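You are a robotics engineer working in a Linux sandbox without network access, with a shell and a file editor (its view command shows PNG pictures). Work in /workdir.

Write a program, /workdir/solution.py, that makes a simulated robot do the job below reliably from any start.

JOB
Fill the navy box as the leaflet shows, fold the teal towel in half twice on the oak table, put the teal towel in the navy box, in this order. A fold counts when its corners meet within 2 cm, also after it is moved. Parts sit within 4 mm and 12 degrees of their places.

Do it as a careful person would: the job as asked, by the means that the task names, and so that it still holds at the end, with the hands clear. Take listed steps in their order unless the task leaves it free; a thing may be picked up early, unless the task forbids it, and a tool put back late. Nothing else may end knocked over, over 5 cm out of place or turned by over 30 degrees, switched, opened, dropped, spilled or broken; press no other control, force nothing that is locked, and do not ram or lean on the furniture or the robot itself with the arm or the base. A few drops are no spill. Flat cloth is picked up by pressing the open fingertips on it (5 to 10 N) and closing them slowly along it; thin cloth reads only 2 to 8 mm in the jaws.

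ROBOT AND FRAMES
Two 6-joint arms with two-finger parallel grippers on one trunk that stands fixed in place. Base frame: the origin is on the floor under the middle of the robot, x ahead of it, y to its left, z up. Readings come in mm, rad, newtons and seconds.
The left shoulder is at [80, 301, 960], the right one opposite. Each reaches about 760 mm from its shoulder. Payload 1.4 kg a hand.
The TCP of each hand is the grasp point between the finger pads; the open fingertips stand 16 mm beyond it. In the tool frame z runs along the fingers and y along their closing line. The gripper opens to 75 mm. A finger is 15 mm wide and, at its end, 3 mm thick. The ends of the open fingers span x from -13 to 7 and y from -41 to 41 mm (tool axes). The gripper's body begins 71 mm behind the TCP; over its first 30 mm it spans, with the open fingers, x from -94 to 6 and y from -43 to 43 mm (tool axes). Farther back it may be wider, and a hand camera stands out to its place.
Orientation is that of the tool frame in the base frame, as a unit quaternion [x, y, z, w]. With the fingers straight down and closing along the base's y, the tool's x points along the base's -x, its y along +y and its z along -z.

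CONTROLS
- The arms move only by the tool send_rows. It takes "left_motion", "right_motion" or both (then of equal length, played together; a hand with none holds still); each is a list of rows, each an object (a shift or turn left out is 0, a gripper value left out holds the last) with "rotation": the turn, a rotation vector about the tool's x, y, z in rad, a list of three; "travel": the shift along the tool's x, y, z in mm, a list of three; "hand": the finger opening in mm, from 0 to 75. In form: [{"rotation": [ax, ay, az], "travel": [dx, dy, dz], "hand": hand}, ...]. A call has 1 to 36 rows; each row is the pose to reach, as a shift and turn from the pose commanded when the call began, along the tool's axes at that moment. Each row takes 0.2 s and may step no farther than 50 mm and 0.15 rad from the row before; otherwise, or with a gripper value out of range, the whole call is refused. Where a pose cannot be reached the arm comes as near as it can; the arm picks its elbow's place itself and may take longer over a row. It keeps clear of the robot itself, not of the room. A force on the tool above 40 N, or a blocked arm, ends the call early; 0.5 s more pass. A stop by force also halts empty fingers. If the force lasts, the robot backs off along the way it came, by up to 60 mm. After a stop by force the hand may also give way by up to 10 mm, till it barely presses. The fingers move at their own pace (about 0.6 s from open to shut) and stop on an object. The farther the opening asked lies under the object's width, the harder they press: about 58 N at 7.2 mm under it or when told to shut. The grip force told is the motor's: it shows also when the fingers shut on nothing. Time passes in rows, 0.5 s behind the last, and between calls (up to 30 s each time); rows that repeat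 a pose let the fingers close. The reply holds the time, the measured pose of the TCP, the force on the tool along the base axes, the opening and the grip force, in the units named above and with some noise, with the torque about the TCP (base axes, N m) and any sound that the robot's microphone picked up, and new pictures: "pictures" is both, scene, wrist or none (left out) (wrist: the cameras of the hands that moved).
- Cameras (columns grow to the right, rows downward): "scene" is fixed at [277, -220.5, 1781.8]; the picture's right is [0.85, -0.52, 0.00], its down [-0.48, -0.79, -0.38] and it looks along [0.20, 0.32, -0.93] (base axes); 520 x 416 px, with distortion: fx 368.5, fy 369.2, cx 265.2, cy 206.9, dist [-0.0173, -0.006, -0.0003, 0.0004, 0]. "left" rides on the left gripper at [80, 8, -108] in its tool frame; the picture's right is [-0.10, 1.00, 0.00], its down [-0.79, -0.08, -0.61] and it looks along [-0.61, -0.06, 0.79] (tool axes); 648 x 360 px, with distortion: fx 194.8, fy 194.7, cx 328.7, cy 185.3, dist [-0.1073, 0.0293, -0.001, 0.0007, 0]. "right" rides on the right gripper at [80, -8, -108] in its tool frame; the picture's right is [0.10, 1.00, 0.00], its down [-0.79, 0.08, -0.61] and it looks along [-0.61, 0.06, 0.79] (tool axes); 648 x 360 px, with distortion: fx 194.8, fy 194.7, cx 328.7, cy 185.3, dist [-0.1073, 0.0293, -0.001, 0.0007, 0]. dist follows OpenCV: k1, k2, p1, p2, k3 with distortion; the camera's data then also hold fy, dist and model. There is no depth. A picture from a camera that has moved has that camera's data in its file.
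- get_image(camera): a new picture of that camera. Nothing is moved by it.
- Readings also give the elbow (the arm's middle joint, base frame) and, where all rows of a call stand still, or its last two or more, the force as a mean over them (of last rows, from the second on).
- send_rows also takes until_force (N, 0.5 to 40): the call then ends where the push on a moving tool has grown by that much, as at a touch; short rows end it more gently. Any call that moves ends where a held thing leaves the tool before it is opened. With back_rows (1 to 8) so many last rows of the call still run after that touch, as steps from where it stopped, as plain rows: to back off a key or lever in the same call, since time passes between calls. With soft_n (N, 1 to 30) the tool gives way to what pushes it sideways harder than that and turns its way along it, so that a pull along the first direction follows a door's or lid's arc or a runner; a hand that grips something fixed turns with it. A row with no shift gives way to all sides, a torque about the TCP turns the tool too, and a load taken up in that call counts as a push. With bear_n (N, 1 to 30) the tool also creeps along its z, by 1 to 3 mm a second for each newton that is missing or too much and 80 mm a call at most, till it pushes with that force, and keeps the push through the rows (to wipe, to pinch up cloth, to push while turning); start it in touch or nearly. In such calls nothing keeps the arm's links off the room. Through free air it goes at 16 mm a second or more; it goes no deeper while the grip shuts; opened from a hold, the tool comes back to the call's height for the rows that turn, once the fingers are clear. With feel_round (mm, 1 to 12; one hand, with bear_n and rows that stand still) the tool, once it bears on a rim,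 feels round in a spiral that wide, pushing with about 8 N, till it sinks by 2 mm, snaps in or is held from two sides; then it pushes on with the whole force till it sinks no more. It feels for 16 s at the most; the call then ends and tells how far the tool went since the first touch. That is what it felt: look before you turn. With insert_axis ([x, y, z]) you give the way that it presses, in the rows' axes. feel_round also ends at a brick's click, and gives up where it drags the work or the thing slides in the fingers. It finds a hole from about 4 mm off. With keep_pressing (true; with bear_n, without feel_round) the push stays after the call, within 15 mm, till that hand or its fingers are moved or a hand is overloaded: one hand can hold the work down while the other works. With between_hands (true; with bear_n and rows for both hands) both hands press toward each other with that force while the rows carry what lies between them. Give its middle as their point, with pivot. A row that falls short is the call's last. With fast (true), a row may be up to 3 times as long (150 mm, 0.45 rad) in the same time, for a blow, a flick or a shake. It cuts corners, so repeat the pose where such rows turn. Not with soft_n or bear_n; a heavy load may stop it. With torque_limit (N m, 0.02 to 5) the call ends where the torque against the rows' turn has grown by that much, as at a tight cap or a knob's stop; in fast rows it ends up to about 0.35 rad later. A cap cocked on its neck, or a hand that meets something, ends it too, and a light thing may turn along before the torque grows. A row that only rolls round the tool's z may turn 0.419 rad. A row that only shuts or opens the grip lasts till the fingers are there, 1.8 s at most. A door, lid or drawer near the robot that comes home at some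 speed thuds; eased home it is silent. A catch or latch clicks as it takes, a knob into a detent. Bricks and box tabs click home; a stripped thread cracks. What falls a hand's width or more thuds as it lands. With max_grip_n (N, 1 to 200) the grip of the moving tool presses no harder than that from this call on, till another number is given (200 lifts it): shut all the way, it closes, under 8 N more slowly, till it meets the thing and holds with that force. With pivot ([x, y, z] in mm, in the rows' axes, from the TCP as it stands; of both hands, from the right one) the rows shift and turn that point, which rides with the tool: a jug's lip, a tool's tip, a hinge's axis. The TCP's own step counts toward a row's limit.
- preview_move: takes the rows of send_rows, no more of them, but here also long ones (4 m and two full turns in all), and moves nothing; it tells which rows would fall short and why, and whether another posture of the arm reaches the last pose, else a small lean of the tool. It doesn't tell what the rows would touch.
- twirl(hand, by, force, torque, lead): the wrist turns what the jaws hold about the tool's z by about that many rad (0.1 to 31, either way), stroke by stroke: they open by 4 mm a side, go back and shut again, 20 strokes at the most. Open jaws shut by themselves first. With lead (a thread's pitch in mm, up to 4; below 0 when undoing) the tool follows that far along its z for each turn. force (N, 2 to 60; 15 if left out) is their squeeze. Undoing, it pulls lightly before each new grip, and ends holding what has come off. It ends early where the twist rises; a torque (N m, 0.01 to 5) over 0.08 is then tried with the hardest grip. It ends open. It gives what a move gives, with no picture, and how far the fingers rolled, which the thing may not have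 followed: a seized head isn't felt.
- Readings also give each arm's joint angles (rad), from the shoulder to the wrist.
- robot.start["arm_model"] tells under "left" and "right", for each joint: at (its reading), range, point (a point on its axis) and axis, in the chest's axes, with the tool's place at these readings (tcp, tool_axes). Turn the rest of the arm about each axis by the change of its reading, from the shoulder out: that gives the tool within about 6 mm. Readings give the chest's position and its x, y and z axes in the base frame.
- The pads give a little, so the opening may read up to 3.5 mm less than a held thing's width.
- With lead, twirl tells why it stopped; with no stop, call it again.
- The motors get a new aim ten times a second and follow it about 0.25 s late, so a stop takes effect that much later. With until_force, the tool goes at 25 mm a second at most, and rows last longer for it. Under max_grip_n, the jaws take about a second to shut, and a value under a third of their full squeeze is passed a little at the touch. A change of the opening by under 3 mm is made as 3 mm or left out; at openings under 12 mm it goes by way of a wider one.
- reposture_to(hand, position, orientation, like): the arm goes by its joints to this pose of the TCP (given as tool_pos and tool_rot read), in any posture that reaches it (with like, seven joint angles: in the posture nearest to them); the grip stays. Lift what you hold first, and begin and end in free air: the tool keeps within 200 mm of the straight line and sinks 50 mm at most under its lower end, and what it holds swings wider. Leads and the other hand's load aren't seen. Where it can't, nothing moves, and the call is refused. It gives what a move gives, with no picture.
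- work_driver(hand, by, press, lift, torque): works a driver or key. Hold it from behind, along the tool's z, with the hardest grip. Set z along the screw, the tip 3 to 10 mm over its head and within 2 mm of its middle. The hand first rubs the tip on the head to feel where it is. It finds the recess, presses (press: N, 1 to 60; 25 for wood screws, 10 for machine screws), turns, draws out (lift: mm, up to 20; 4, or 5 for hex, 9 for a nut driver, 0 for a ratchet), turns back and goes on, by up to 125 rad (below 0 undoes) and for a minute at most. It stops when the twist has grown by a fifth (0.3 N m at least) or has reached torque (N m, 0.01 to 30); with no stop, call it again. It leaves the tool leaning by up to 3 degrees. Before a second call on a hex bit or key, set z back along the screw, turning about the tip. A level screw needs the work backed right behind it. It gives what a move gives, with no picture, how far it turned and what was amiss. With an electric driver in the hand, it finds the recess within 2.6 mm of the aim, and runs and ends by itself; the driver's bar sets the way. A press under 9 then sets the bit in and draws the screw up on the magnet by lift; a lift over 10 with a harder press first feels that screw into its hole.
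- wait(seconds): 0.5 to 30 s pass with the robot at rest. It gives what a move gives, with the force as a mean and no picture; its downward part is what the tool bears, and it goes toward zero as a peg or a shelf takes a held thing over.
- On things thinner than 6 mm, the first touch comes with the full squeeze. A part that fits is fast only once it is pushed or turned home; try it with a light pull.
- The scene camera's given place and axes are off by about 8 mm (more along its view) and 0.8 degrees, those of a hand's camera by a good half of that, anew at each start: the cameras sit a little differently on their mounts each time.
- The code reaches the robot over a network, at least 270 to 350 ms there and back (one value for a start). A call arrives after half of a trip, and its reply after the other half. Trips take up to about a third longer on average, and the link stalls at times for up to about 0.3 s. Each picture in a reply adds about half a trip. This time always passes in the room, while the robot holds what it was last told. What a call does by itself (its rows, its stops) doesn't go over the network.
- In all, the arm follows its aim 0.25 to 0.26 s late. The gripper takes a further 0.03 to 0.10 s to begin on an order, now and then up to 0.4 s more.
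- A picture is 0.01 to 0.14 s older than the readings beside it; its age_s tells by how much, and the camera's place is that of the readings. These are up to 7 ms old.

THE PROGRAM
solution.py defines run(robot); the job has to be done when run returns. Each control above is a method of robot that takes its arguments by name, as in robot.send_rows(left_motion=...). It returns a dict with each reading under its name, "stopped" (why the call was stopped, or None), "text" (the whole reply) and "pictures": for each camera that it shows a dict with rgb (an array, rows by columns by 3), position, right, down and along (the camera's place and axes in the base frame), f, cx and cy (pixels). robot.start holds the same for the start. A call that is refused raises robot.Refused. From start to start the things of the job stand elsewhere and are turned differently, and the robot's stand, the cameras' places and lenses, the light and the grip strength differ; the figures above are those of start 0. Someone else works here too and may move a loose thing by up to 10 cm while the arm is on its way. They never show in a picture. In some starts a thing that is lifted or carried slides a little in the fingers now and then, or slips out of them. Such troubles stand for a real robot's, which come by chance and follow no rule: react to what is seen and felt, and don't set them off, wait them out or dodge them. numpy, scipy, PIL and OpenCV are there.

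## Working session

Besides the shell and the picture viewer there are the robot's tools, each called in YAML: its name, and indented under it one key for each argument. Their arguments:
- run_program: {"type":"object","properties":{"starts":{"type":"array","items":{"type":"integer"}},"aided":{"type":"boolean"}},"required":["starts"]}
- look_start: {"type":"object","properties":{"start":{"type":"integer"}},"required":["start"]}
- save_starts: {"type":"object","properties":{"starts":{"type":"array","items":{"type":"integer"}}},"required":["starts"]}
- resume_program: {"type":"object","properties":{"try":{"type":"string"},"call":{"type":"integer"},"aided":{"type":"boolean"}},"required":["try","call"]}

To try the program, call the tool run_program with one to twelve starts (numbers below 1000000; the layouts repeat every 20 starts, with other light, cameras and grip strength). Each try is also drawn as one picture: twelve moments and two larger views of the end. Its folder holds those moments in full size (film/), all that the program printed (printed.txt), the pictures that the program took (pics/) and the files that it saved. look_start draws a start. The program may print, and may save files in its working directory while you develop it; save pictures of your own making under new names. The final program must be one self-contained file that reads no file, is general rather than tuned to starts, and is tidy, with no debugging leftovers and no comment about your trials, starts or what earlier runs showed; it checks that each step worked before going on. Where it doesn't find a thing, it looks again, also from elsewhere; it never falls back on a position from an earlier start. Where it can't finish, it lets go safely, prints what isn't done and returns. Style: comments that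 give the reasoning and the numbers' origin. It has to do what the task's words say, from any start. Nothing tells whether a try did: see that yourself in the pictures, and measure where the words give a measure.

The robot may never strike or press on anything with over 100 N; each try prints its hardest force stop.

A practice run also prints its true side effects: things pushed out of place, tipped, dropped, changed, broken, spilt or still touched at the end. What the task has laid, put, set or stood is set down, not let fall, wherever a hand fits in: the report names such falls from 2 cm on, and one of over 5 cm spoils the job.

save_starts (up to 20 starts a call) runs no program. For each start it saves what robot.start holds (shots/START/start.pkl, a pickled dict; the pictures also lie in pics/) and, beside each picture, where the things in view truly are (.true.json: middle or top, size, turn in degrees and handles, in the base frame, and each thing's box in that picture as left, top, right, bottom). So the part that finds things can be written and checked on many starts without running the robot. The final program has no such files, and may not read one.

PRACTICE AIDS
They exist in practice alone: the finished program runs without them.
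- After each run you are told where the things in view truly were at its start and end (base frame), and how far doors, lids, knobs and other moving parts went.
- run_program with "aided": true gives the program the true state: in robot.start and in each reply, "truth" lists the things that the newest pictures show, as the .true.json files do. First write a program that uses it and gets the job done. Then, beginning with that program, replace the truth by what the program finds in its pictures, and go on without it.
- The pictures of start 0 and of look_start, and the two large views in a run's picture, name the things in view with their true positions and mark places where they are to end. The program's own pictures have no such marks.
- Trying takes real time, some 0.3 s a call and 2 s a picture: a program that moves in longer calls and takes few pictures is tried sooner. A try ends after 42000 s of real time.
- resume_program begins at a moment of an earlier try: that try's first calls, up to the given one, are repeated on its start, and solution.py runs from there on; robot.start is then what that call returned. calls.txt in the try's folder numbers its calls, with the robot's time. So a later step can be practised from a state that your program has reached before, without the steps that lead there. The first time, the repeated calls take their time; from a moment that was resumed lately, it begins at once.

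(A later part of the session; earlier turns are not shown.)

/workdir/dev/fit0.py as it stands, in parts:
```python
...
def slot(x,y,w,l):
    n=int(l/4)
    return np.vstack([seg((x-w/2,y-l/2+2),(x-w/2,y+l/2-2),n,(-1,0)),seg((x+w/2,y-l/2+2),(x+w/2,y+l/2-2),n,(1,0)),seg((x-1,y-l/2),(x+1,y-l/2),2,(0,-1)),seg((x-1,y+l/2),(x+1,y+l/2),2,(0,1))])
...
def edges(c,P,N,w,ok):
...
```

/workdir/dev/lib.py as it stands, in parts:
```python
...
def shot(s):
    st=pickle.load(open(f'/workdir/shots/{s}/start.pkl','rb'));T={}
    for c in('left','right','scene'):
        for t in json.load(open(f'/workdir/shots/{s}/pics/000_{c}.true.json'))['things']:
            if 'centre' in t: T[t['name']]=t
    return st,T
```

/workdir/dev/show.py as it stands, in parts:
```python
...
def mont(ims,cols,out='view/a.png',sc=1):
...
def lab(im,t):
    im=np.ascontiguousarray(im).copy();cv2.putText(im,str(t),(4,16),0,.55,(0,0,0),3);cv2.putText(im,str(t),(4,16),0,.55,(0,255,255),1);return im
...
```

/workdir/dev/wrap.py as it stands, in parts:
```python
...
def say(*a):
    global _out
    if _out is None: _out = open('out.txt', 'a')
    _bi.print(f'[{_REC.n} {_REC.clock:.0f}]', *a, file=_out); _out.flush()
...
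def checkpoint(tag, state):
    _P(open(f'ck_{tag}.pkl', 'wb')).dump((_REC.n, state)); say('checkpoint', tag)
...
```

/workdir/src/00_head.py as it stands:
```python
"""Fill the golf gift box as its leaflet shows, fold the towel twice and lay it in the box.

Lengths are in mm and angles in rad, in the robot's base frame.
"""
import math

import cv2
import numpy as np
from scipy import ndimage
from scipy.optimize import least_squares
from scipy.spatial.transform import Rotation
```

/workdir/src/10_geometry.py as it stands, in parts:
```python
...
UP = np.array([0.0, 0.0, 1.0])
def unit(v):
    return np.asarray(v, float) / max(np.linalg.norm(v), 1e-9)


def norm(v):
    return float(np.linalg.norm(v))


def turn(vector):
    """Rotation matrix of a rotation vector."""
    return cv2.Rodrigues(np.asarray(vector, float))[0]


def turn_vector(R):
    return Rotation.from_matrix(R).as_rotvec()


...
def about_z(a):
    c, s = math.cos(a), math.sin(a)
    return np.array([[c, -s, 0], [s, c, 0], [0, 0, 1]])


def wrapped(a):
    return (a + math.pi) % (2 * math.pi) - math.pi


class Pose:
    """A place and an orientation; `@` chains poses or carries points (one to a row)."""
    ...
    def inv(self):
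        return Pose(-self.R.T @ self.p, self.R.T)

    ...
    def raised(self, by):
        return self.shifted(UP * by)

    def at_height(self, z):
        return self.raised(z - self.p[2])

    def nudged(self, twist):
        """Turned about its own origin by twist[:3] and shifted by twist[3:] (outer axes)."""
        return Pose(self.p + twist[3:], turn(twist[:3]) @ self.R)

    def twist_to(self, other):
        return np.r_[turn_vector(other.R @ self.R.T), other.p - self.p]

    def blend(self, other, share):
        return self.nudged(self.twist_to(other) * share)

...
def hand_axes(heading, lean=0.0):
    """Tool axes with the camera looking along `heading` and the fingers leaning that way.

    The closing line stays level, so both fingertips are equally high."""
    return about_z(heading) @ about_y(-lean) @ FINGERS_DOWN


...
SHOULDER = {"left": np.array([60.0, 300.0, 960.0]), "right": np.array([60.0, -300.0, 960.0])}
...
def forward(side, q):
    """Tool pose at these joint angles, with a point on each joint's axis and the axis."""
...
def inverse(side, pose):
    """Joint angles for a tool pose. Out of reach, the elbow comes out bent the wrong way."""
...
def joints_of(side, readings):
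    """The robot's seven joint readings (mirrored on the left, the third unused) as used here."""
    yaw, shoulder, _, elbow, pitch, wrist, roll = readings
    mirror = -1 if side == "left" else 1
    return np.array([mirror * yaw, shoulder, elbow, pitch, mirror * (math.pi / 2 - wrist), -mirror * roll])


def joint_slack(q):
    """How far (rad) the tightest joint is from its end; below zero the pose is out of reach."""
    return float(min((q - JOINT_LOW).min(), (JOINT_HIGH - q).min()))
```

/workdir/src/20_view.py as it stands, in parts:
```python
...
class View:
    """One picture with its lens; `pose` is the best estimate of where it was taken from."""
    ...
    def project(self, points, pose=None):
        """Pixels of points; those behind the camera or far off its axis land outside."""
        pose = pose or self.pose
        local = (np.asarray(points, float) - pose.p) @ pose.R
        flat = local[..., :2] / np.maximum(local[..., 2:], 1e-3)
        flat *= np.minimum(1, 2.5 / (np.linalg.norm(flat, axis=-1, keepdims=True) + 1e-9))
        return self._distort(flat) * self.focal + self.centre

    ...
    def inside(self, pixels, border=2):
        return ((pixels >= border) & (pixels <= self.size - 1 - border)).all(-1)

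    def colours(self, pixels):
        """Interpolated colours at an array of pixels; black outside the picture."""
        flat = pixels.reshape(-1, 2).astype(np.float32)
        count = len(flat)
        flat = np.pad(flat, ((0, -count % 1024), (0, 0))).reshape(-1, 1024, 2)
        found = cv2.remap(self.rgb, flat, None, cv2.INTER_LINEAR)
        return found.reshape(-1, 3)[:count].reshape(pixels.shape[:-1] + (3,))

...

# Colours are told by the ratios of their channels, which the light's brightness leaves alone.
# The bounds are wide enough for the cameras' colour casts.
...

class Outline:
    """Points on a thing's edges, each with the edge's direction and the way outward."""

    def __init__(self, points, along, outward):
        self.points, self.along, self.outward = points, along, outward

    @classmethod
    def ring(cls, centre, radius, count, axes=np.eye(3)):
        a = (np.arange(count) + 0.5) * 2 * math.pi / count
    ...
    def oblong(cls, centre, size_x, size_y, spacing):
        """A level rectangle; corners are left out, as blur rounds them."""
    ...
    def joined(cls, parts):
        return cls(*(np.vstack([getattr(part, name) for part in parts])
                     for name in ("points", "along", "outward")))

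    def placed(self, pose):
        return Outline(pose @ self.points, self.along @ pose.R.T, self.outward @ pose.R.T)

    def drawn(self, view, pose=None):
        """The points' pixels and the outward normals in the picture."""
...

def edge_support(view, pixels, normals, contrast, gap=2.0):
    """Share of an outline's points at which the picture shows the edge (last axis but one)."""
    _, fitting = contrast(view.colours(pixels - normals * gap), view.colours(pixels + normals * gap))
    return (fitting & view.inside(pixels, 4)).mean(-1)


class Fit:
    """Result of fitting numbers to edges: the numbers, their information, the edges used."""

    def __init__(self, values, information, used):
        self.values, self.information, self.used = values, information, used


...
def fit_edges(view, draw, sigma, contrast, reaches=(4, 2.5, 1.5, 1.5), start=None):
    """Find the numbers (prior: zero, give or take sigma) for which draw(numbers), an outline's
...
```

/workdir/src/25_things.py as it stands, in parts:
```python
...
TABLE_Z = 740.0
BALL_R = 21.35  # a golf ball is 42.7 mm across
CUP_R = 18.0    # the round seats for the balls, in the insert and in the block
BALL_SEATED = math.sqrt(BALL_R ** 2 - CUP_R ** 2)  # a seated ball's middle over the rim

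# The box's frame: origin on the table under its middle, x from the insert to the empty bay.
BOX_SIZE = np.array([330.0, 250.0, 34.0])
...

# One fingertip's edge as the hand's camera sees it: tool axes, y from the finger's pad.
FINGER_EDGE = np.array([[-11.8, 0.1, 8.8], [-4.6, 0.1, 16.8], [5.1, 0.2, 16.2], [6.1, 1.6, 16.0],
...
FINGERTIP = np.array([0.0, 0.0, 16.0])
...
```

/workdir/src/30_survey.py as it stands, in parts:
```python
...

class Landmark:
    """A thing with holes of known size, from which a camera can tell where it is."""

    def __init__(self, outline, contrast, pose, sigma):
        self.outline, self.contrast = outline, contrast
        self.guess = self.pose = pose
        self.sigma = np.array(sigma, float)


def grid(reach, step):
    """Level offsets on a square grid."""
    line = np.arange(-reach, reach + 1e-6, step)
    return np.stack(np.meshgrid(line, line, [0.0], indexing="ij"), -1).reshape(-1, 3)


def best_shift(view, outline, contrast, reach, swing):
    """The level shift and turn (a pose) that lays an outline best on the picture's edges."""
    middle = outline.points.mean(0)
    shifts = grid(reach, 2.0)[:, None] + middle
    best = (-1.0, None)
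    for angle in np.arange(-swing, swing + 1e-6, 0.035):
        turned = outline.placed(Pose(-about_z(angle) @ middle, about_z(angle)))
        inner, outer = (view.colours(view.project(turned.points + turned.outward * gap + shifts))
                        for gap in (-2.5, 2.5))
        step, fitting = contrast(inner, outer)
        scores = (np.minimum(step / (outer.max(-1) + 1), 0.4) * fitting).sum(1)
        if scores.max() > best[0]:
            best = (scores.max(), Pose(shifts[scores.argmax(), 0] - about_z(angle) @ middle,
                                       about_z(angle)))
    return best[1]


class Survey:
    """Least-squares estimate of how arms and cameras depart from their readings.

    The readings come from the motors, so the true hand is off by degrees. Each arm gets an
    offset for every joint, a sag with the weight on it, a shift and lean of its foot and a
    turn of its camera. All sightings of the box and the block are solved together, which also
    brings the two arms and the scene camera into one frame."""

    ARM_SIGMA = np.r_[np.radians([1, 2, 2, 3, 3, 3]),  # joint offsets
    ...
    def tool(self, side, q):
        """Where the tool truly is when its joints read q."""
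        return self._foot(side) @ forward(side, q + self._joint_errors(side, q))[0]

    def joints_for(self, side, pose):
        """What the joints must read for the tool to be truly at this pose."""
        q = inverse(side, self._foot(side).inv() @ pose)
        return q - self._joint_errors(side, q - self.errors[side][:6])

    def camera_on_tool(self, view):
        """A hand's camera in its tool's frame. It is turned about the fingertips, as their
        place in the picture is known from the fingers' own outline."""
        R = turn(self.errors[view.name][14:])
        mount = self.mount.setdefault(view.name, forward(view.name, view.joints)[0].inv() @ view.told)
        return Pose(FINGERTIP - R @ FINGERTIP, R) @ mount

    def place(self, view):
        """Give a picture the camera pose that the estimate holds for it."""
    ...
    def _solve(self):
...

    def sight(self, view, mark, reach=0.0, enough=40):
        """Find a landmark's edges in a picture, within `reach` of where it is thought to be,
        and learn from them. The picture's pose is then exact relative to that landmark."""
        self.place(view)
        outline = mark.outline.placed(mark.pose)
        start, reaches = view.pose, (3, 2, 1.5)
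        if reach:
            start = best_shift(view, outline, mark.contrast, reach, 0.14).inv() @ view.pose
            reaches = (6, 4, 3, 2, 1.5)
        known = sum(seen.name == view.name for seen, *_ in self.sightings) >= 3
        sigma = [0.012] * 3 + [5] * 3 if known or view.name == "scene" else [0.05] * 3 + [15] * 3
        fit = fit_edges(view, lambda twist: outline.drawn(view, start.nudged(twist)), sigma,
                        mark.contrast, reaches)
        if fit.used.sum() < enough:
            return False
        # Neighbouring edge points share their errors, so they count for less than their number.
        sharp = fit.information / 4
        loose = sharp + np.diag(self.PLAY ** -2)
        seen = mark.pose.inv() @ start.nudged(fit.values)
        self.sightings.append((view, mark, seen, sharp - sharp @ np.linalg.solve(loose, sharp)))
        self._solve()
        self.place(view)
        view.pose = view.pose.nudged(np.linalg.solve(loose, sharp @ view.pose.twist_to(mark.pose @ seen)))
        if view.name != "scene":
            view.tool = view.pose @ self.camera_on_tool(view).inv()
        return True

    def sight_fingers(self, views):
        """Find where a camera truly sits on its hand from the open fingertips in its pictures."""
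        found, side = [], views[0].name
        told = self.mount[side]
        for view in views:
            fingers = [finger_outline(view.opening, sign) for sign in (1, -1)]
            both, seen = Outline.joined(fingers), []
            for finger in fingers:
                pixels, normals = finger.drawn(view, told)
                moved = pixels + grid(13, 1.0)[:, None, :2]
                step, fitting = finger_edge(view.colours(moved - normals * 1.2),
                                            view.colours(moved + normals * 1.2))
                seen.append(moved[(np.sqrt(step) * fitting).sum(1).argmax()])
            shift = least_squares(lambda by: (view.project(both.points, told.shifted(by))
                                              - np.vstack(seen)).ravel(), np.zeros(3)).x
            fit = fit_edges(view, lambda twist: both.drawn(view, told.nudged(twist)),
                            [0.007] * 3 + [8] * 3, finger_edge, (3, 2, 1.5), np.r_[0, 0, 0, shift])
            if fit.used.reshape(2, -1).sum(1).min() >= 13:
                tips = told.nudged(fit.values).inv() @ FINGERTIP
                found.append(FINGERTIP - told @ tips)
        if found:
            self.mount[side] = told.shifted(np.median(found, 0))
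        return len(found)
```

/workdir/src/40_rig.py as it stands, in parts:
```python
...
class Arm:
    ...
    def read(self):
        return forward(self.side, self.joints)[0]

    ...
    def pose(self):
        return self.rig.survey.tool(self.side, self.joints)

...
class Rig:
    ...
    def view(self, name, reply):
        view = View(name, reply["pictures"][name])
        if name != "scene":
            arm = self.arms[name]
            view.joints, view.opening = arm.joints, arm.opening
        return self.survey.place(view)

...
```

```bash
cd /workdir && python3 - <<'E'
s=open('src/20_view.py').read()
a=s.index("# Colours are told by");b=s.index("class Outline:")
s=s[:a]+'''# Colours are told by red and blue as shares of green, which the light's brightness leaves alone.
# The bounds lie well outside the things' own shares, as a colour cast shifts these by a tenth.

def channels(rgb):
    return rgb[..., 0], rgb[..., 1], rgb[..., 2]


def hue(red, blue, darkest):
    def test(rgb):
        r, g, b = channels(rgb)
        return ((r >= red[0] * g) & (r <= red[1] * g) & (b >= blue[0] * g) & (b <= blue[1] * g)
                & (np.maximum(np.maximum(r, g), b) > darkest))
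    return test


is_wood = hue((1.0, 1.6), (0.4, 0.93), 45)       # table 1.12 and 0.79, block 1.32 and 0.66
is_green = hue((0.0, 0.72), (0.3, 0.86), 22)     # 0.45 and 0.66
is_navy = hue((0.5, 1.2), (1.15, 4.0), 12)       # 0.82 and 1.46
is_teal = hue((0.0, 0.66), (0.88, 1.4), 30)      # 0.33 and 1.07
is_orange = hue((1.65, 9.0), (0.0, 0.8), 60)     # 2.1 and 0.5
is_pale = hue((0.8, 1.12), (0.86, 1.2), 105)     # the white ball and the towel's stripes
IS_BALL = {"pink": hue((1.35, 3.5), (1.02, 2.2), 70), "yellow": hue((0.75, 1.2), (0.0, 0.52), 70),
           "white": is_pale}


def is_grey(rgb):
    return rgb.max(-1) - rgb.min(-1) < 0.2 * rgb.max(-1) + 6


# A contrast rates the colours just inside and just outside a supposed edge. It gives the
# strength of the step and whether these colours can belong to that edge at all.

def hole_in_insert(inner, outer):
    step = outer[..., 1] - inner[..., 1]
    return step, is_green(outer) & (step > 0.12 * outer[..., 1])


def rim_of_box(inner, outer):
    step = outer[..., 1] - inner[..., 1]
    return step / 2, (is_wood(outer) | is_teal(outer)) & (inner[..., 2] > inner[..., 0]) & (step > 25)


def hole_in_block(inner, outer):
    step = outer[..., 0] - inner[..., 0]
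    return step, is_wood(outer) & (step > 0.12 * outer[..., 0]) & (inner[..., 0] > inner[..., 2])


def rim_of(is_thing, least=14):
    def contrast(inner, outer):
        step = np.linalg.norm(outer - inner, axis=-1)
        return step / 2, is_thing(inner) & (step > least)
    return contrast


def finger_edge(inner, outer):
    step = np.linalg.norm(outer - inner, axis=-1)
    paler = outer.max(-1) > inner.max(-1) + 12
    return step, paler & ~is_grey(outer) & (step > 25)


def assorted(*pieces):
    """Join pairs of an outline and its contrast into one such pair."""
    ends = np.cumsum([len(outline.points) for outline, _ in pieces])

    def contrast(inner, outer):
        ratings = [rate(inner[..., end - len(outline.points):end, :],
                        outer[..., end - len(outline.points):end, :])
                   for (outline, rate), end in zip(pieces, ends)]
        return tuple(np.concatenate(rating, -1) for rating in zip(*ratings))

    return Outline.joined([outline for outline, _ in pieces]), contrast


'''+s[b:]
a=s.index("def edge_support");b=s.index("class Fit:")
s=s[:a]+s[b:]
open('src/20_view.py','w').write(s)

s=open('src/25_things.py').read()
a=s.index("# The box's frame");b=s.index("# One fingertip's edge")
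s=s[:a]+'''TOWEL_SIZE = np.array([280.0, 380.0])
LAYER = 6.0  # the towel's thickness

# The box's frame: origin on the table under its middle, x from the insert to the empty bay.
BOX_SIZE = np.array([330.0, 250.0, 32.0])
BOX_WALL = 4.1
BOX_FLOOR = 6.0
INSERT_TOP = 26.0
INSERT_END = -39.2
BAY_MIDDLE = np.array([61.0, 0.0, BOX_FLOOR])
# The leaflet: white on the left, yellow in the middle, pink on the right. Its steps are the
# balls, the tees, the pitch repairer (prongs down) and the ball marker.
BALL_CUPS = {"pink": np.array([-73.4, -75.0, INSERT_TOP]),
             "yellow": np.array([-73.4, 0.0, INSERT_TOP]),
             "white": np.array([-73.4, 75.0, INSERT_TOP])}
TEE_HOLES = [np.array([-132.3, y, INSERT_TOP]) for y in (102.9, 71.9, 40.9, 9.9)]
REPAIRER_SLOT = np.array([-132.3, -32.0, INSERT_TOP])
MARKER_SLOT = np.array([-132.3, -87.0, INSERT_TOP])
INSERT_OUTLINE = Outline.joined(
    [Outline.ring(cup, CUP_R, 20) for cup in BALL_CUPS.values()]
    + [Outline.ring(hole, 2.45, 8) for hole in TEE_HOLES]
    + [Outline.oblong(REPAIRER_SLOT, 4.3, 22.5, 4), Outline.oblong(MARKER_SLOT, 4.3, 40.5, 4),
       Outline.line((INSERT_END, -110, INSERT_TOP), (INSERT_END, 110, INSERT_TOP), 20, (-1, 0, 0))])


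def box_edges(eye):
    """The box's outline and contrast as seen from `eye` (box frame). A wall shows its foot
    against the table when the eye is outside it, and hides the insert's edge from there."""
    outer, inner = [], [INSERT_OUTLINE]
    for out in np.array([(1.0, 0, 0), (-1, 0, 0), (0, 1, 0), (0, -1, 0)]):
        half = abs(out @ BOX_SIZE) / 2
        run = np.cross(UP, out) * (BOX_SIZE / 2 - 8)
        middle = out * half + UP * (0 if eye @ out > half else BOX_SIZE[2])
        outer.append(Outline.line(middle - run, middle + run, 14, out))
        middle = out * (half - BOX_WALL) + UP * (BOX_SIZE[2] if eye @ out > half - BOX_WALL else INSERT_TOP)
        if out[0] < 0:
            inner.append(Outline.line(middle - run, middle + run, 14, -out))
        elif out[1]:
            inner.append(Outline.line(middle + [-152, 0, 0], middle + [INSERT_END - 5, 0, 0], 8, -out))
    return assorted((Outline.joined(inner), hole_in_insert), (Outline.joined(outer), rim_of_box))


# The block's frame: origin under its middle, x from the tees to the marker.
BLOCK_SIZE = np.array([250.0, 145.0, 22.0])
BLOCK_TOP = BLOCK_SIZE[2]
BLOCK_CUPS = [np.array([x, 32.7, BLOCK_TOP]) for x in (-75.0, 5.0, 85.0)]
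STOCK_TEES = [np.array([x, -37.0, BLOCK_TOP]) for x in (-107.0, -71.3, -35.5, 0.3)]
STOCK_REPAIRER = np.array([48.0, -37.0, BLOCK_TOP])
STOCK_MARKER = np.array([98.5, -37.0, BLOCK_TOP])


def block_edges(eye):
    """The block's cups and upper rim; they look alike from everywhere."""
    return assorted((Outline.joined([Outline.ring(cup, CUP_R, 28) for cup in BLOCK_CUPS]), hole_in_block),
                    (Outline.oblong(UP * BLOCK_TOP, *BLOCK_SIZE[:2], 12), rim_of(is_wood)))


'''+s[b:]
open('src/25_things.py','w').write(s)

s=open('src/30_survey.py').read()
a=s.index("class Landmark:");b=s.index("class Survey:")
s=s[:a]+'''class Landmark:
    """A thing with edges of known size, from which a camera can tell where it is."""

    ON_TABLE = np.array([1e-3, 1e-3, 0.1, 30, 30, 0.1])
    ON_CLOTH = np.array([0.02, 0.02, 0.1, 30, 30, 3])

    def __init__(self, edges, pose, sigma=ON_TABLE):
        self.edges, self.sigma = edges, sigma
        self.guess = self.pose = pose

    def spot(self, view, reach=0.0, loose=1.0):
        """Find its edges within `reach` of where it is thought to be. Gives the camera's pose
        in its frame and the information on that, or None. `loose` widens the doubt about
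        the camera's height and tilt."""
        outline, contrast = self.edges(self.pose.inv() @ view.pose.p)
        outline = outline.placed(self.pose)
        start, reaches = view.pose, (3, 2, 1.5)
        if reach:
            start = best_shift(view, outline, contrast, reach, 8 * (loose - 1)).inv() @ view.pose
            reaches = (6, 4, 3, 2, 1.5)
        fit = fit_edges(view, lambda twist: outline.drawn(view, start.nudged(twist)),
                        np.repeat([0.012, 5], 3) * loose, contrast, reaches)
        # A chance fit catches under a quarter of the edges in the picture.
        if fit.used.sum() < max(40, 0.33 * view.inside(outline.drawn(view, start)[0]).sum()):
            return None
        # Neighbouring edge points share their errors, so they count for less than their number.
        return self.pose.inv() @ start.nudged(fit.values), fit.information / 4


def grid(reach, step):
    """Level offsets on a square grid."""
    line = np.arange(-(reach // step), reach // step + 1) * step
    return np.stack(np.meshgrid(line, line, [0.0], indexing="ij"), -1).reshape(-1, 3)


def best_shift(view, outline, contrast, reach, rise):
    """The shift and level turn (a pose) that lays an outline best on the picture's edges."""
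    middle = outline.points.mean(0)
    step = max(2.0, reach / 12)
    best = (-1.0, None)
    for lift in np.arange(-(rise // 12), rise // 12 + 1) * 12:
        shifts = grid(reach, step)[:, None] + middle + UP * lift
        for angle in np.arange(-3, 4) * 0.04:
            turned = outline.placed(Pose(-about_z(angle) @ middle, about_z(angle)))
            inner, outer = (view.colours(view.project(turned.points + turned.outward * gap + shifts))
                            for gap in (-step - 0.5, step + 0.5))
            strength, fitting = contrast(inner, outer)
            scores = (np.minimum(strength / (outer.max(-1) + 1), 0.4) * fitting).sum(1)
            if scores.max() > best[0]:
                best = (scores.max(), Pose(shifts[scores.argmax(), 0] - about_z(angle) @ middle,
                                           about_z(angle)))
    return best[1]


'''+s[b:]
a=s.index("    def sight(self");b=s.index("    def sight_fingers")
s=s[:a]+'''    def learn(self, view, mark, seen, sharp):
        """Take in what Landmark.spot found. The picture's pose is then exact relative to the
        landmark, also where the arm's model is a little off."""
        loose = sharp + np.diag(self.PLAY ** -2)
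        self.sightings.append((view, mark, seen, sharp - sharp @ np.linalg.solve(loose, sharp)))
        self._solve()
        self.place(view)
        view.pose = view.pose.nudged(np.linalg.solve(loose, sharp @ view.pose.twist_to(mark.pose @ seen)))
        if view.name != "scene":
            view.tool = view.pose @ self.camera_on_tool(view).inv()

    def count(self, name):
        """How many sightings a camera has made."""
        return sum(view.name == name for view, *_ in self.sightings)

'''+s[b:]
open('src/30_survey.py','w').write(s)
E
cat > src/35_find.py <<'E'


# ---------------------------------------------------------------- finding things anywhere

CELL = 5.0
# All that the arms can reach of the table, and a margin, as a map with a point for each cell.
TABLE_MAP = np.stack(np.meshgrid(np.arange(100, 900, CELL), np.arange(-1000, 1000, CELL), [TABLE_Z],
                                 indexing="ij"), -1)[:, :, 0]
STENCIL = grid(240, CELL).reshape(97, 97, 3)


def within(points, middle, size):
    return (np.abs(points[..., :2] - middle) < np.array(size) / 2).all(-1)


def area_against(inside, outside):
    """Weights that give the mean over one area less the mean over another."""
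    return inside / inside.sum() - outside / outside.sum()


def best_match(view, height, layers, stencils, angles, enough):
    """Lay a picture flat at a height over the table, split it into layers of colour and slide
    a stencil over each. Gives the pose where they score best, or None below `enough`."""
    maps = layers(view.colours(view.project(TABLE_MAP + UP * height)))
    best = (enough, None)
    for angle in angles:
        score = sum(cv2.filter2D(layer.astype(np.float32), -1, weights.astype(np.float32),
                                 borderType=cv2.BORDER_CONSTANT)
                    for layer, weights in zip(maps, stencils(STENCIL @ about_z(angle))))
        if score.max() > best[0]:
            best = (score.max(), Pose(TABLE_MAP.reshape(-1, 3)[score.argmax()], about_z(angle)))
    return best[1]


FULL_TURN = np.radians(np.arange(-180, 180, 5))


def find_box(view):
    """A green insert beside a navy bay; the leaflet's pictures of them are far too small."""
    def stencils(at):
        insert = within(at, (-100, 0), (122, 242))
        return (area_against(insert, within(at, (-100, 0), (162, 282)) & ~insert) * 0.6,
                area_against(within(at, (61, 0), (200, 242)), insert) * 0.4)

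    return best_match(view, INSERT_TOP, lambda rgb: (is_green(rgb), is_navy(rgb)), stencils, FULL_TURN, 0.55)


def find_block(view):
    """Redder wood than the table, with three dark cups along one side."""
    def layers(rgb):
        wood = is_wood(rgb)
        if not wood.any():
            return wood, wood
        red, blue = rgb[..., 0] + 5, rgb[..., 2] + 5
        warmth = np.log(red / blue) - np.median(np.log(red / blue)[wood])  # the block's is 0.3
        return (np.clip(warmth / 0.25, 0, 1) * ~IS_BALL["yellow"](rgb),
                np.clip(2.2 - red / np.median(red[wood]) / 0.4, 0, 1) * (red > blue))

    def stencils(at):
        top = within(at, 0, BLOCK_SIZE[:2])
        cups = sum(np.linalg.norm((at - cup)[..., :2], axis=-1) < CUP_R for cup in BLOCK_CUPS) > 0
        return (area_against(top, within(at, 0, BLOCK_SIZE[:2] + 40) & ~top) * 0.6,
                area_against(cups, top & ~cups) * 0.4)

    return best_match(view, BLOCK_TOP, layers, stencils, FULL_TURN, 0.45)


def find_towel(view, size, enough=0.55):
    """A teal oblong of this size, its first side pointing away from the robot."""
    def stencils(at):
        cloth = within(at, 0, size)
        return [area_against(cloth, within(at, 0, size + 40) & ~cloth)]

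    return best_match(view, LAYER, lambda rgb: [is_teal(rgb)], stencils,
                      np.radians(np.arange(-44, 45, 2)), enough)


def facing(view, points):
    """For each point, two directions square to its line of sight."""
    sight = points - view.pose.p
    across = np.cross(sight, view.pose.R[:, 1])
    both = np.stack([across, np.cross(sight, across)], -2)
    return both / np.linalg.norm(both, axis=-1, keepdims=True)


def circle(radius, count):
    angles = np.arange(count) * 2 * math.pi / count
    return np.c_[np.cos(angles), np.sin(angles)] * radius


def find_ball(view, colour, near=None, reach=0.0):
    """The middle of a ball: a disc of its colour and size, with no more of that colour round
    it, that lies on the table or on one of the things. None if there is no such disc."""
    is_ball = IS_BALL[colour]
    spots = TABLE_MAP.reshape(-1, 3) + UP * BALL_R if near is None else near + grid(reach, 3.0)
    spots = spots[is_ball(view.colours(view.project(spots)))]
    if not len(spots):
        return None
    disc, ring = np.vstack([circle(7, 6), circle(16, 14)]), circle(31, 20)
    inner, outer = (view.colours(view.project(spots[:, None] + offsets @ facing(view, spots)))
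                    for offsets in (disc, ring))
    ground = (is_wood(outer) | is_teal(outer) | is_green(outer) | is_navy(outer)).mean(1)
    score = is_ball(inner).mean(1) - is_ball(outer).mean(1) + np.minimum(ground - 0.6, 0)
    if score.max() < 0.55:
        return None
    best = spots[score.argmax()]
    middle = spots[(score > score.max() - 0.1) & (np.linalg.norm(spots - best, axis=1) < 20)].mean(0)
    across = facing(view, middle)
    rim = Outline.ring(middle, BALL_R, 32, np.c_[across.T, np.cross(*across)])
    # Its size in the picture tells its distance, so a ball that sits higher comes out right too.
    fit = fit_edges(view, lambda shift: rim.placed(Pose(shift)).drawn(view), [6, 6, 4], rim_of(is_ball, 25))
    return middle + fit.values if fit.used.sum() >= 12 else middle
E
cat > dev/t_find.py <<'E'
from lib import *
import time
def e(p,t,yaw=None):
    if p is None: return '   --   '
    if t is None: return '   ??   '
    q=p.p if hasattr(p,'p') else p
    return f"{norm((q-t['centre'])[:2]):3.0f}"+(f"/{math.degrees(wrapped(p.yaw-math.radians(t['yaw']+90))):4.0f}" if yaw else '     ')
for s in range(int(sys.argv[1]),int(sys.argv[2])):
    st,T=shot(s);v=View('scene',st['pictures']['scene']);t0=time.time()
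    b,k=find_box(v),find_block(v)
    sp=[(lambda r:'-' if r is None else '+')(Landmark(ed,p).spot(v,10)) if p else ' ' for ed,p in((box_edges,b),(block_edges,k))]
    print(s,e(b,T.get('navy box'),1),sp[0],e(k,T.get('wooden stock block'),1),sp[1],e(find_towel(v,TOWEL_SIZE),T.get('teal towel')),*[e(find_ball(v,c),T.get(c+' gift ball'))[:5] for c in BALL_CUPS],f'{time.time()-t0:.1f}')
E
python3 dev/t_find.py 0 40
```

```text
0   7/   0 +  13/   1 +   9       15      --   8   0.9
1   5/   0 +   6/   0 +   1       12     8     5   0.9
2   5/   0 +   5/   2 +   6        8     7     6   0.9
3  34/   0 +  29/  -3 +  32       29    30    30   0.9
4  27/   0 +  29/  -2 +    --     33    31    33   1.0
5  10/   0 +  37/-180 +  11       31    24    26   1.1
6   7/   0 +   3/   0 +   1        6     9    10   1.1
7    ??    +  28/   3 +  76       25    28    29   1.1
8  11/   0 +  16/  -5 +  16         --  22    25   1.1
9    --        4/  -2 +    --      1     3     7   1.1
10  38/   0 +  17/   2 +  21       21    22    14   1.1
11  30/   5 +  19/   0 +    --     16    26    22   1.2
12    --       14/   0 +  12       18    15    18   1.1
13  16/   0 +  14/  -2 +  17       12    13    15   1.1
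14  40/   0 +  26/   0 +  31       28    25    29   1.1
15  25/   0 +  25/  -5 +    --     18    25    24   1.1
16    --       13/   0 +  17       15    11     9   1.0
17  21/   0 +  15/   0 +  19       15    18    15   1.1
18  16/   0 +  21/   0 +  14       20    22    21   1.1
19    --       12/   2 +  13       19    19    23   1.1
20  20/   0 +  26/   1 +  22       25    23    25   1.2
21  11/   0 +  17/   0 +  13       10    16    15   1.1
22    --        2/   2 +  12        4     4     6   1.0
23  10/   0 +  15/   2 +  13       12    12    11   1.2
24  43/   5 +  34/  -2 +  42       27    28    26   1.2
25  10/   0 +  21/   0 +  11         --  28    24   1.1
26   0/   0 +   9/   0 +   4        8     9    10   1.1
27  20/   0 +  25/  -2 +    --     24    26    27   1.1
28  16/   0 +  11/   0 +  13       13    13    11   1.1
29   5/   0 +  11/  -2 +   6       10     9     5   1.1
30    --       19/   2 +  15       17    19    18   1.1
31   7/   0 +   5/   0 +   8        9     3     4   1.1
32  14/   0 +  18/   0 +  13       18    14    16   1.1
33  10/   0 +   9/  -2 +  11        2     7    10   1.1
34  18/   0 +  12/   0 +  15       13    12    14   1.1
35    --        9/   0 +    --      7     7     6   1.1
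36  18/   0 +  15/   0 +  18       17    20    19   1.1
37  10/   0 +  16/   0 +  10       16    17    12   1.1
38  15/   0 +  26/   0 +  22       24    27    26   1.1
39    --       16/   2 +   4        8    15    10   0.9
```

```bash
cd /workdir && cat > dev/x.py <<'E'
from lib import *
ims=[]
for s in (5,11,24,3):
    st,T=shot(s);v=View('scene',st['pictures']['scene']);k=find_block(v)
    im=top(v,k,22,(-170,170),(-130,130),.9);ims.append(lab(im,s))
    for f in(0,math.pi):
        P=k@Pose(R=about_z(f));o,c=block_edges(0);o=o.placed(P);start=best_shift(v,o,c,10,0).inv()@v.pose
        fit=fit_edges(v,lambda t:o.drawn(v,start.nudged(t)),np.repeat([.012,5],3),c,(6,4,3,2,1.5));print(s,f>0,fit.used[:84].sum(),fit.used[84:].sum(),len(fit.used))
mont(ims,4)
E
python3 dev/x.py
```

```text
5 False 48 33 148
5 True 13 36 148
11 False 84 29 148
11 True 7 17 148
24 False 84 47 148
24 True 7 28 148
3 False 84 58 148
3 True 5 59 148
```

View /workdir/view/a.png

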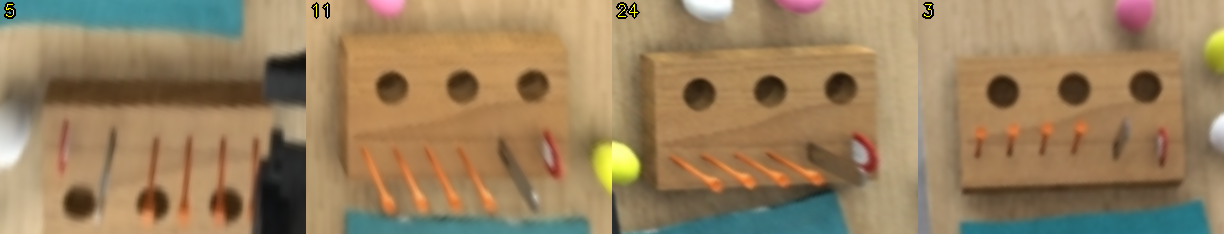

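```bash
cd /workdir && cat > src/40_rig.py <<'E'


# ---------------------------------------------------------------- moving the arms

ROW_SHIFT = 38.0  # mm and
ROW_TURN = 0.12   # rad to a row, which leaves room for the lead under the limits of 50 and 0.15
MAX_ROWS = 36
WIDE_OPEN = 75.0
# Dry friction leaves each joint about this far behind its aim, give or take LAG_SCATTER.
JOINT_LAG = np.array([0.0025, 0.0065, 0.006, 0.0035, 0.002, 0.002])
LAG_SCATTER = 0.003
SAFE_Z = TABLE_Z + 120  # the TCP's height at which the fingers clear the tees by 2 cm
REACH_MARGIN = 0.06     # rad to spare in every joint


class Trouble(Exception):
    """A step that could not be done; the text says which."""


def paced(path, speed):
    """Poses, a row apart, along path(share). The pace builds up and dies down over two rows,
    as the soft joints would swing after a sudden start."""
    shares = np.linspace(0, 1, 41)
    poses = [path(share) for share in shares]
    steps = np.array([a.twist_to(b) for a, b in zip(poses, poses[1:])])
    cost = np.r_[0, np.cumsum(np.maximum(np.linalg.norm(steps[:, :3], axis=1) / ROW_TURN,
                                         np.linalg.norm(steps[:, 3:], axis=1) / speed) + 1e-9)]
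    pace = np.ones(math.ceil(cost[-1]) + (cost[-1] > 1))
    if len(pace) > 2:
        pace[[0, -1]] = 0.5
    return [path(share) for share in np.interp(np.cumsum(pace) / pace.sum() * cost[-1], cost, shares)]


def holding(point, R, at):
    """The tool pose with axes R that brings its own point `at` to a point."""
    return Pose(point - R @ at, R)


class Arm:
    """One arm. Its methods take true poses; a row is what the joints should then read."""

    def __init__(self, rig, side):
        self.rig, self.side = rig, side
        self.sag = np.zeros(6)  # how far a load pulls the joints from their aim
        self.halted()
        self.adrift = False

    def halted(self):
        """A stop has set the aim to about where the arm is."""
        self.aim = forward(self.side, self.joints)[0]
        self.wanted, self.lead = self.joints - self.sag, np.zeros(6)
        self.adrift = True

    def _reading(self, name):
        return self.rig.reply[f"{self.side}_{name}"]

    @property
    def joints(self):
        return joints_of(self.side, self._reading("joint angles"))

    @property
    def pose(self):
        return self.rig.survey.tool(self.side, self.joints)

    @property
    def opening(self):
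        return float(self._reading("gripper_width"))

    @property
    def force(self):
        return np.array(self.rig.reply.get(f"{self.side}_mean force", self._reading("ft_force")))

    def bearing(self, point):
        x, y, _ = point - SHOULDER[self.side]
        return math.atan2(y, x)

    def slack(self, pose):
        return joint_slack(self.rig.survey.joints_for(self.side, pose))

    def eased(self, pose, about=FINGERTIP):
        """The pose, leant away from or toward the arm's foot no farther than its reach needs."""
        point = pose @ about
        axis = unit(np.cross(point - SHOULDER[self.side], UP))
        for angle in sorted(np.arange(-0.6, 1.3, 0.02), key=abs):
            leant = holding(point, turn(axis * angle) @ pose.R, about)
            if self.slack(leant) >= REACH_MARGIN:
                return leant
        return pose

    def row(self, pose):
        q = self.rig.survey.joints_for(self.side, pose)
        if joint_slack(q) < -0.03:
            raise Trouble(f"the {self.side} arm cannot reach {np.round(pose.p)}")
        return q

    def line(self, q0, q1, speed=ROW_SHIFT):
        """Rows along a straight line."""
        start, end = forward(self.side, q0)[0], forward(self.side, q1)[0]
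        rows = [inverse(self.side, pose) for pose in paced(lambda share: start.blend(end, share), speed)]
        return rows if min(map(joint_slack, rows)) > -0.04 else self.swing(q0, q1, speed)

    def swing(self, q0, q1, speed=ROW_SHIFT):
        """Rows round the arm's foot: bearing, distance, height and the wrist's joints change
        evenly. Unlike a straight line, this stays within reach and within the joints' ranges."""
        side = self.side
        p0, p1 = ((forward(side, q)[0].p - SHOULDER[side]) @ about_z(q[0]) for q in (q0, q1))

        def path(share):
            q = q0 + (q1 - q0) * share
            by_joints = forward(side, q)[0]
            even = Pose(SHOULDER[side] + about_z(q[0]) @ (p0 + (p1 - p0) * share), by_joints.R)
            return by_joints.blend(even, np.clip(joint_slack(inverse(side, even)) / 0.06 + 0.5, 0, 1))

        return [inverse(side, pose) for pose in paced(path, speed)]

    def route(self, pose, height=SAFE_Z):
        """Rows up to a height, round to above a pose and down to it."""
        now = self.rig.survey.tool(self.side, self.wanted)
        rows = [self.wanted]
        if now.p[2] < height - 5:
            rows += self.line(rows[-1], self.row(self.eased(now.at_height(height))))
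        if pose.p[2] < height - 5:
            rows += self.swing(rows[-1], self.row(self.eased(pose.at_height(height))))
            return rows[1:] + self.line(rows[-1], self.row(pose), 25)
        return rows[1:] + self.swing(rows[-1], self.row(pose))

    def aim_for(self, q):
        """The pose to ask for: each joint is led by its lag, the way it is going."""
        self.lead = np.clip(self.lead + (q - self.wanted) * 10, -JOINT_LAG, JOINT_LAG)
        self.wanted = q
        return forward(self.side, q + self.lead + self.sag)[0]

    def play(self, rows, opening=None, **options):
        return self.rig.play({self: (rows, opening)}, **options)

    def move(self, pose, speed=ROW_SHIFT, opening=None):
        return self.play(self.line(self.wanted, self.row(pose), speed), opening)

    def travel(self, pose, opening=None, height=SAFE_Z):
        whole = self.play(self.route(pose, height), opening)
        if whole and self.adrift:
            self.anchor()
        return whole

    def grip(self, opening, **options):
        return self.play([self.wanted], opening, **options)

    def anchor(self):
        """Rows count from the last aim, which a stop leaves unknown by some millimetres.
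        A move by the joints to where the arm already is sets it anew."""
        q = self.joints
        aim = forward(self.side, q)[0]
        try:
            self.rig.reply = self.rig.robot.reposture_to(
                hand=self.side, position=aim.p.tolist(), like=list(self._reading("joint angles")),
                orientation=Rotation.from_matrix(aim.R).as_quat().tolist())
        except self.rig.robot.Refused:
            return
        self.aim, self.wanted, self.lead, self.adrift = aim, q, np.zeros(6), False

    def weigh(self):
        """In free air: go on from where the arm is, and take for sag what friction cannot explain."""
        self.wanted = self.joints
        strain = inverse(self.side, self.aim) - self.wanted - self.sag
        self.lead = np.clip(strain, -JOINT_LAG - LAG_SCATTER, JOINT_LAG + LAG_SCATTER)
        self.sag = self.sag + strain - self.lead

    def settle(self, pose, within=1.0, tries=2, at=np.zeros(3)):
        """Creep until the tool's point `at` is within so much of its place in this pose."""
        for _ in range(tries):
            if norm(self.pose @ at - pose @ at) < within:
                return
            self.weigh()
            self.move(pose, 5)

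    def look(self):
        return self.rig.look(self.side)


class Rig:
    """The robot, its last reply and what has been learnt about its errors."""

    def __init__(self, robot):
        self.robot = robot
        self.reply = robot.start
        self.survey = Survey()
        self.left, self.right = Arm(self, "left"), Arm(self, "right")
        self.arms = {"left": self.left, "right": self.right}

    def play(self, tracks, **options):
        """Send each arm its rows and its opening, one number or one to a row. The shorter
        track waits at its end. Tells whether all rows were run."""
        steps, last = [], {arm: arm.aim for arm in tracks}
        for k in range(max(len(rows) for rows, _ in tracks.values())):
            aims = {arm: arm.aim_for(rows[min(k, len(rows) - 1)]) for arm, (rows, _) in tracks.items()}
            twists = [last[arm].twist_to(aims[arm]) for arm in tracks]
            pieces = 1 + int(max(max(norm(t[:3]) / 0.145, norm(t[3:]) / 48) for t in twists))
            steps += [(k, {arm: last[arm].blend(aims[arm], (n + 1) / pieces) for arm in tracks})
                      for n in range(pieces)]
            last = aims
        for first in range(0, len(steps), MAX_ROWS):
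            chunk = steps[first:first + MAX_ROWS]
            motions = {}
            for arm, (_, opening) in tracks.items():
                rows = motions[f"{arm.side}_motion"] = []
                for k, aims in chunk:
                    step = arm.aim.inv() @ aims[arm]
                    rows.append({"rotation": turn_vector(step.R).tolist(), "travel": step.p.tolist()})
                    if opening is not None:
                        rows[-1]["hand"] = float(np.ravel(opening)[min(k, np.size(opening) - 1)])
                arm.aim = chunk[-1][1][arm]
            self.reply = self.robot.send_rows(**motions, **options)
            if self.reply["stopped"] or "out of reach" in self.reply["text"]:
                # A stop holds both arms where they are, also one that had no rows.
                for arm in self.arms.values() if self.reply["stopped"] else tracks:
                    arm.halted()
                return False
        return True

    def look(self, name):
        view = View(name, self.robot.get_image(camera=name)["pictures"][name])
        if name != "scene":
            view.joints, view.opening = self.arms[name].joints, self.arms[name].opening
        return self.survey.place(view)
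E
cat > src/50_bench.py <<'E'


# ---------------------------------------------------------------- keeping track of the table

def box_distance(points, pose, low, high):
    """Distance of points from a box that spans low to high in the frame of a pose."""
    local = pose.inv() @ points
    return np.linalg.norm(np.maximum(np.maximum(low - local, local - high), 0), axis=-1)


def hand_spheres(opening):
    """Spheres round the upper fingers, the gripper's body and the camera: x, y, z, radius."""
    fingers = [(x, sign * (opening / 2 + radius / 2), z, radius) for sign in (1, -1)
               for x, z, radius in ((-1, 8, 8), (-7, -12, 13), (-16, -42, 20))]
    body = [(x, y, -90, 22) for x in (-15, -72) for y in (-22, 22)]
    return np.array(fingers + body + [(88, 0, -118, 26)], float)


class Bench:
    """Where the things stand, kept up to date from the pictures, and how to get at them."""

    def __init__(self, robot):
        self.rig = Rig(robot)
        self.survey = self.rig.survey
        self.marks = {}    # the box and the block
        self.balls = {}    # each ball's middle
        self.towel = None  # the open towel's pose
        self.filler = self.fetcher = None  # the arm on the box's side, and the other

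    @property
    def box(self):
        return self.marks["box"].pose

    @property
    def block(self):
        return self.marks["block"].pose

    def raised_hand(self, arm, bearing, distance):
        """A pose 22 cm over the table, from which the hand's camera overlooks much of it."""
        return arm.eased(Pose(SHOULDER[arm.side] + about_z(bearing) @ [distance, 0, 0], hand_axes(bearing, 0.25)))

    def park(self, *arms, bearing=1.0):
        """Fold arms back to their own sides, out of each other's way and the scene camera's."""
        tracks = {}
        for arm in arms or self.rig.arms.values():
            pose = self.raised_hand(arm, bearing if arm.side == "left" else -bearing, 270)
            if norm(arm.pose.p - pose.p) > 40:
                tracks[arm] = (arm.route(pose), None)
        if tracks:
            self.rig.play(tracks)

    def make_way_for(self, arm):
        other = self.rig.right if arm is self.rig.left else self.rig.left
        self.park(other)

    def overviews(self):
        """Pictures of the whole table, from ever other places."""
        self.park()
        yield self.rig.look("scene")
        self.park(bearing=0.0)
        yield self.rig.look("scene")
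        for arm, outward in ((self.rig.left, 1), (self.rig.right, -1)):
            self.make_way_for(arm)
            for bearing in (0.0, -0.6, 0.6):
                arm.travel(self.raised_hand(arm, bearing * outward, 380), WIDE_OPEN)
                yield arm.look()

    def search(self, finders):
        """Run finders (by the name of their thing) over the overviews until each has a result."""
        found = {}
        for view in self.overviews():
            results = {name: find(view) for name, find in finders.items() if name not in found}
            found.update({name: result for name, result in results.items() if result is not None})
            if len(found) == len(finders):
                return found
        raise Trouble("cannot find the " + " or the ".join(name for name in finders if name not in found))

    def over(self, arm, point, height, heading=0.0, lean=0.0):
        """A pose from which the camera has a point in clear view, short of the fingertips.
        The heading counts from the arm's bearing."""
        R = hand_axes(arm.bearing(point) + heading, lean)
        sight = np.array([15.0, 0.0, height])
        return arm.eased(holding(point, R, sight), sight)

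    def look_round(self):
        """Find all things, then learn each arm's errors from the thing on its side."""
        finders = {"box": find_box, "block": find_block, "towel": lambda view: find_towel(view, TOWEL_SIZE)}
        found = self.search(finders)
        self.towel = found["towel"]
        box_is_left = found["box"].p[1] > found["block"].p[1]
        self.filler, self.fetcher = (self.rig.left, self.rig.right)[::1 if box_is_left else -1]
        self.calibrate(self.filler, "box", found["box"] @ [-90, 0, INSERT_TOP])
        self.calibrate(self.fetcher, "block", found["block"] @ [0, 0, BLOCK_TOP])
        # The scene camera sees both things, which ties the two arms into one frame.
        self.park()
        view = self.rig.look("scene")
        for mark in self.marks.values():
            sighting = mark.spot(view, 60)
            if sighting:
                self.survey.learn(view, mark, *sighting)
        found = self.search({"towel": finders["towel"],
                             **{colour: partial(find_ball, colour=colour) for colour in BALL_CUPS}})
        self.towel = found.pop("towel")
        self.balls = found

    def calibrate(self, arm, name, point):
        """Look at the fingers against the towel, then at a landmark with the wrist turned
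        several ways, so that the joints' errors can be told apart. Until then the hand may be
        off by 5 cm, and stays high."""
        edges, find = LANDMARKS[name]
        self.make_way_for(arm)
        views = []
        cloth = self.towel.p + unit(point - self.towel.p) * 90
        for target, height, heading, lean in ((cloth, 170, 0.0, 0.1), (point, 190, 0.0, 0.0),
                                              (point, 160, 0.9, 0.1), (point, 160, -0.9, 0.1),
                                              (point, 190, 0.0, 0.55)):
            arm.travel(self.over(arm, target, height, heading, lean), WIDE_OPEN)
            views.append(arm.look())
        self.survey.sight_fingers(views)
        for view in views[1:] + views[:1]:
            self.survey.place(view)
            if name not in self.marks:
                pose = find(view)
                mark = pose and Landmark(edges, pose)
            else:
                mark = self.marks[name]
            sighting = mark and mark.spot(view, 36, 4 if self.survey.count(arm.side) < 3 else 2)
            if sighting:
                self.marks[name] = mark
                self.survey.learn(view, mark, *sighting)
        if self.survey.count(arm.side) < 2:
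            raise Trouble(f"the {arm.side} hand's camera cannot make out the {name}")

    def watch(self, arm, name):
        """Look at the box or the block from where the arm is. Gives the picture and the thing's
        pose as this arm's readings need it, or None if it is not in sight."""
        view, mark = arm.look(), self.marks[name]
        sighting = mark.spot(view) or mark.spot(view, 24)
        if not sighting:
            pose = LANDMARKS[name][1](view)
            mark = pose and self.landmark(name, pose)
            sighting = mark and mark.spot(view, 16)
            if not sighting:
                return view, None
        found = view.pose @ sighting[0].inv()
        # The arms are known to 3 mm; if the thing is farther off, it has been moved.
        shift = self.marks[name].pose.twist_to(found)
        if norm(shift[3:5]) > 6 or abs(shift[2]) > 0.03:
            mark = self.landmark(name, found)
        self.marks[name] = mark
        self.survey.learn(view, mark, *sighting)
        return view, arm.pose @ view.tool.inv() @ mark.pose

    def landmark(self, name, pose):
        """A fresh landmark that stands level, on the table or on the towel."""
        on_cloth = name == "block" and within(self.towel.inv() @ pose.p, 0, TOWEL_SIZE)
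        level = Pose(pose.p, about_z(pose.yaw)).at_height(TABLE_Z + LAYER * on_cloth)
        return Landmark(LANDMARKS[name][0], level, Landmark.ON_CLOTH if on_cloth else Landmark.ON_TABLE)

    def visit(self, arm, name, pose_for, opening=None, height=SAFE_Z):
        """Go to a pose that depends on where the box or the block stands, and follow the thing
        if it has been moved. Gives what watch gives, or None twice where the way was cut short."""
        self.make_way_for(arm)
        for _ in range(4):
            before = self.marks[name].pose
            if not arm.travel(pose_for(before), opening, height):
                return None, None
            view, here = self.watch(arm, name)
            if here is None:
                self.marks[name] = self.landmark(name, self.search({name: LANDMARKS[name][1]})[name])
            elif norm(here.p - before.p) < 12:
                return view, here
        raise Trouble(f"lost sight of the {name}")

    def room(self, pose, opening, but=None):
        """The least distance of the hand from the box, the block and the balls but one."""
        spheres = hand_spheres(opening)
        points = pose @ spheres[:, :3]
        gaps = [points[:, 2] - TABLE_Z,
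                box_distance(points, self.box, BOX_SIZE * [-0.5, -0.5, 0], BOX_SIZE * [0.5, 0.5, 0.6]),
                box_distance(points, self.box, np.array([-140, -110, 0]), np.array([-125, 110, 78])),
                box_distance(points, self.block, BLOCK_SIZE * [-0.5, -0.5, 0], BLOCK_SIZE * [0.5, 0.5, 0.7]),
                box_distance(points, self.block, np.array([-116, -57, 0]), np.array([102, -17, 78]))]
        gaps += [np.linalg.norm(points - ball, axis=1) - BALL_R
                 for colour, ball in self.balls.items() if colour != but]
        return float((np.array(gaps) - spheres[:, 3]).min())


LANDMARKS = {"box": (box_edges, find_box), "block": (block_edges, find_block)}
E
cat > src/60_balls.py <<'E'


# ---------------------------------------------------------------- the balls

# A ball is held near the fingertips, which then stay 3 mm over the rim of a cup.
BALL_IN_HAND = np.array([-1.0, 0.0, 8.5])
BALL_OPENING = 64.0
BALL_GRIP = 40.0  # N


def ball_axes(arm, middle, room=lambda pose: 20.0):
    """The tool axes that take a ball most nearly from above and with most room, and their
    cost; None if it is out of reach."""
    best = (math.inf, None)
    for lean in np.radians(np.arange(0, 58, 4)):
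        for heading in np.radians([0, 15, -15, 30, -30, 50, -50, 70, -70, 90, -90]):
            cost = lean + 0.1 * abs(heading)
            R = hand_axes(arm.bearing(middle) + heading, lean)
            pose = holding(middle, R, BALL_IN_HAND)
            if cost < best[0] and min(arm.slack(pose), arm.slack(pose.raised(45))) > REACH_MARGIN:
                cost += max(0, 8 - room(pose)) * 0.08
                if cost < best[0]:
                    best = (cost, R)
    return best


class Balls:
    """Brings the balls to their cups. What the filling arm cannot reach, the other arm hands
    over by way of a cup of the block."""

    def __init__(self, bench):
        self.bench = bench

    def axes(self, arm, colour, middle):
        return ball_axes(arm, middle, partial(self.bench.room, opening=BALL_OPENING, but=colour))

    def lies_in(self, colour, cup):
        return norm(self.bench.balls[colour] - cup - UP * BALL_SEATED) < 12

    def free_block_cups(self):
        return [cup for cup in BLOCK_CUPS
                if not any(self.lies_in(colour, self.bench.block @ cup) for colour in self.bench.balls)]

    def look_again(self, arm, colour):
        """Update a ball's place: from the hand if it is still about, else from the overviews.
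        Gives the place as this arm's readings need it, if the hand saw it."""
        bench = self.bench
        view = arm.look()
        found = find_ball(view, colour, bench.balls[colour], 45)
        if found is None:
            found = find_ball(view, colour, bench.balls[colour] * [1, 1, 0] + UP * (TABLE_Z + BALL_R), 150)
        if found is None:
            bench.balls.update(bench.search({colour: partial(find_ball, colour=colour)}))
            return None
        bench.balls[colour] = found
        return found

    def held(self, arm):
        return 36 < arm.opening < 47

    def pick(self, arm, colour):
        bench = self.bench
        bench.make_way_for(arm)
        middle = bench.balls[colour]
        R = self.axes(arm, colour, middle)[1]
        if R is None:
            raise Trouble(f"the {colour} ball lies out of reach")
        arm.travel(holding(middle, R, BALL_IN_HAND).raised(48), BALL_OPENING)
        found = self.look_again(arm, colour)
        if found is None or norm(found - middle) > 18:
            return False
        grasp = holding(found, R, BALL_IN_HAND)
        arm.move(grasp.raised(32), 12)
        found = self.look_again(arm, colour)
        if found is None or norm(found - middle) > 22:
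            return False
        grasp = holding(found, R, BALL_IN_HAND)
        arm.move(grasp, 9)
        arm.settle(grasp, 2.0, 1)
        arm.grip(0, max_grip_n=BALL_GRIP)
        if self.held(arm) and arm.move(grasp.raised(30), 12) and self.held(arm):
            return True
        arm.move(grasp.raised(45), 15, BALL_OPENING)
        return False

    def put(self, arm, colour, name, cup):
        """Set the held ball into a cup of the box or the block."""
        bench = self.bench
        seat = cup + UP * BALL_SEATED

        def pose_for(thing):
            R = self.axes(arm, colour, thing @ seat)[1]
            if R is None:
                raise Trouble(f"the {name} stands out of reach")
            return holding(thing @ seat, R, BALL_IN_HAND)

        view, here = bench.visit(arm, name, lambda thing: pose_for(thing).raised(55), 0, SAFE_Z + 10)
        if here is not None and self.held(arm):
            # The ball may have slid in the fingers; the picture tells where it is now.
            seen = find_ball(view, colour, view.tool @ BALL_IN_HAND, 12)
            slid = np.zeros(3) if seen is None else seen - view.tool @ BALL_IN_HAND
            rest = holding(here @ seat - slid, arm.pose.R, BALL_IN_HAND)
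            rest = arm.eased(rest, BALL_IN_HAND)
            if arm.move(rest.raised(1), 12):
                arm.settle(rest.raised(1), 3.0, 1)
                arm.grip(58)
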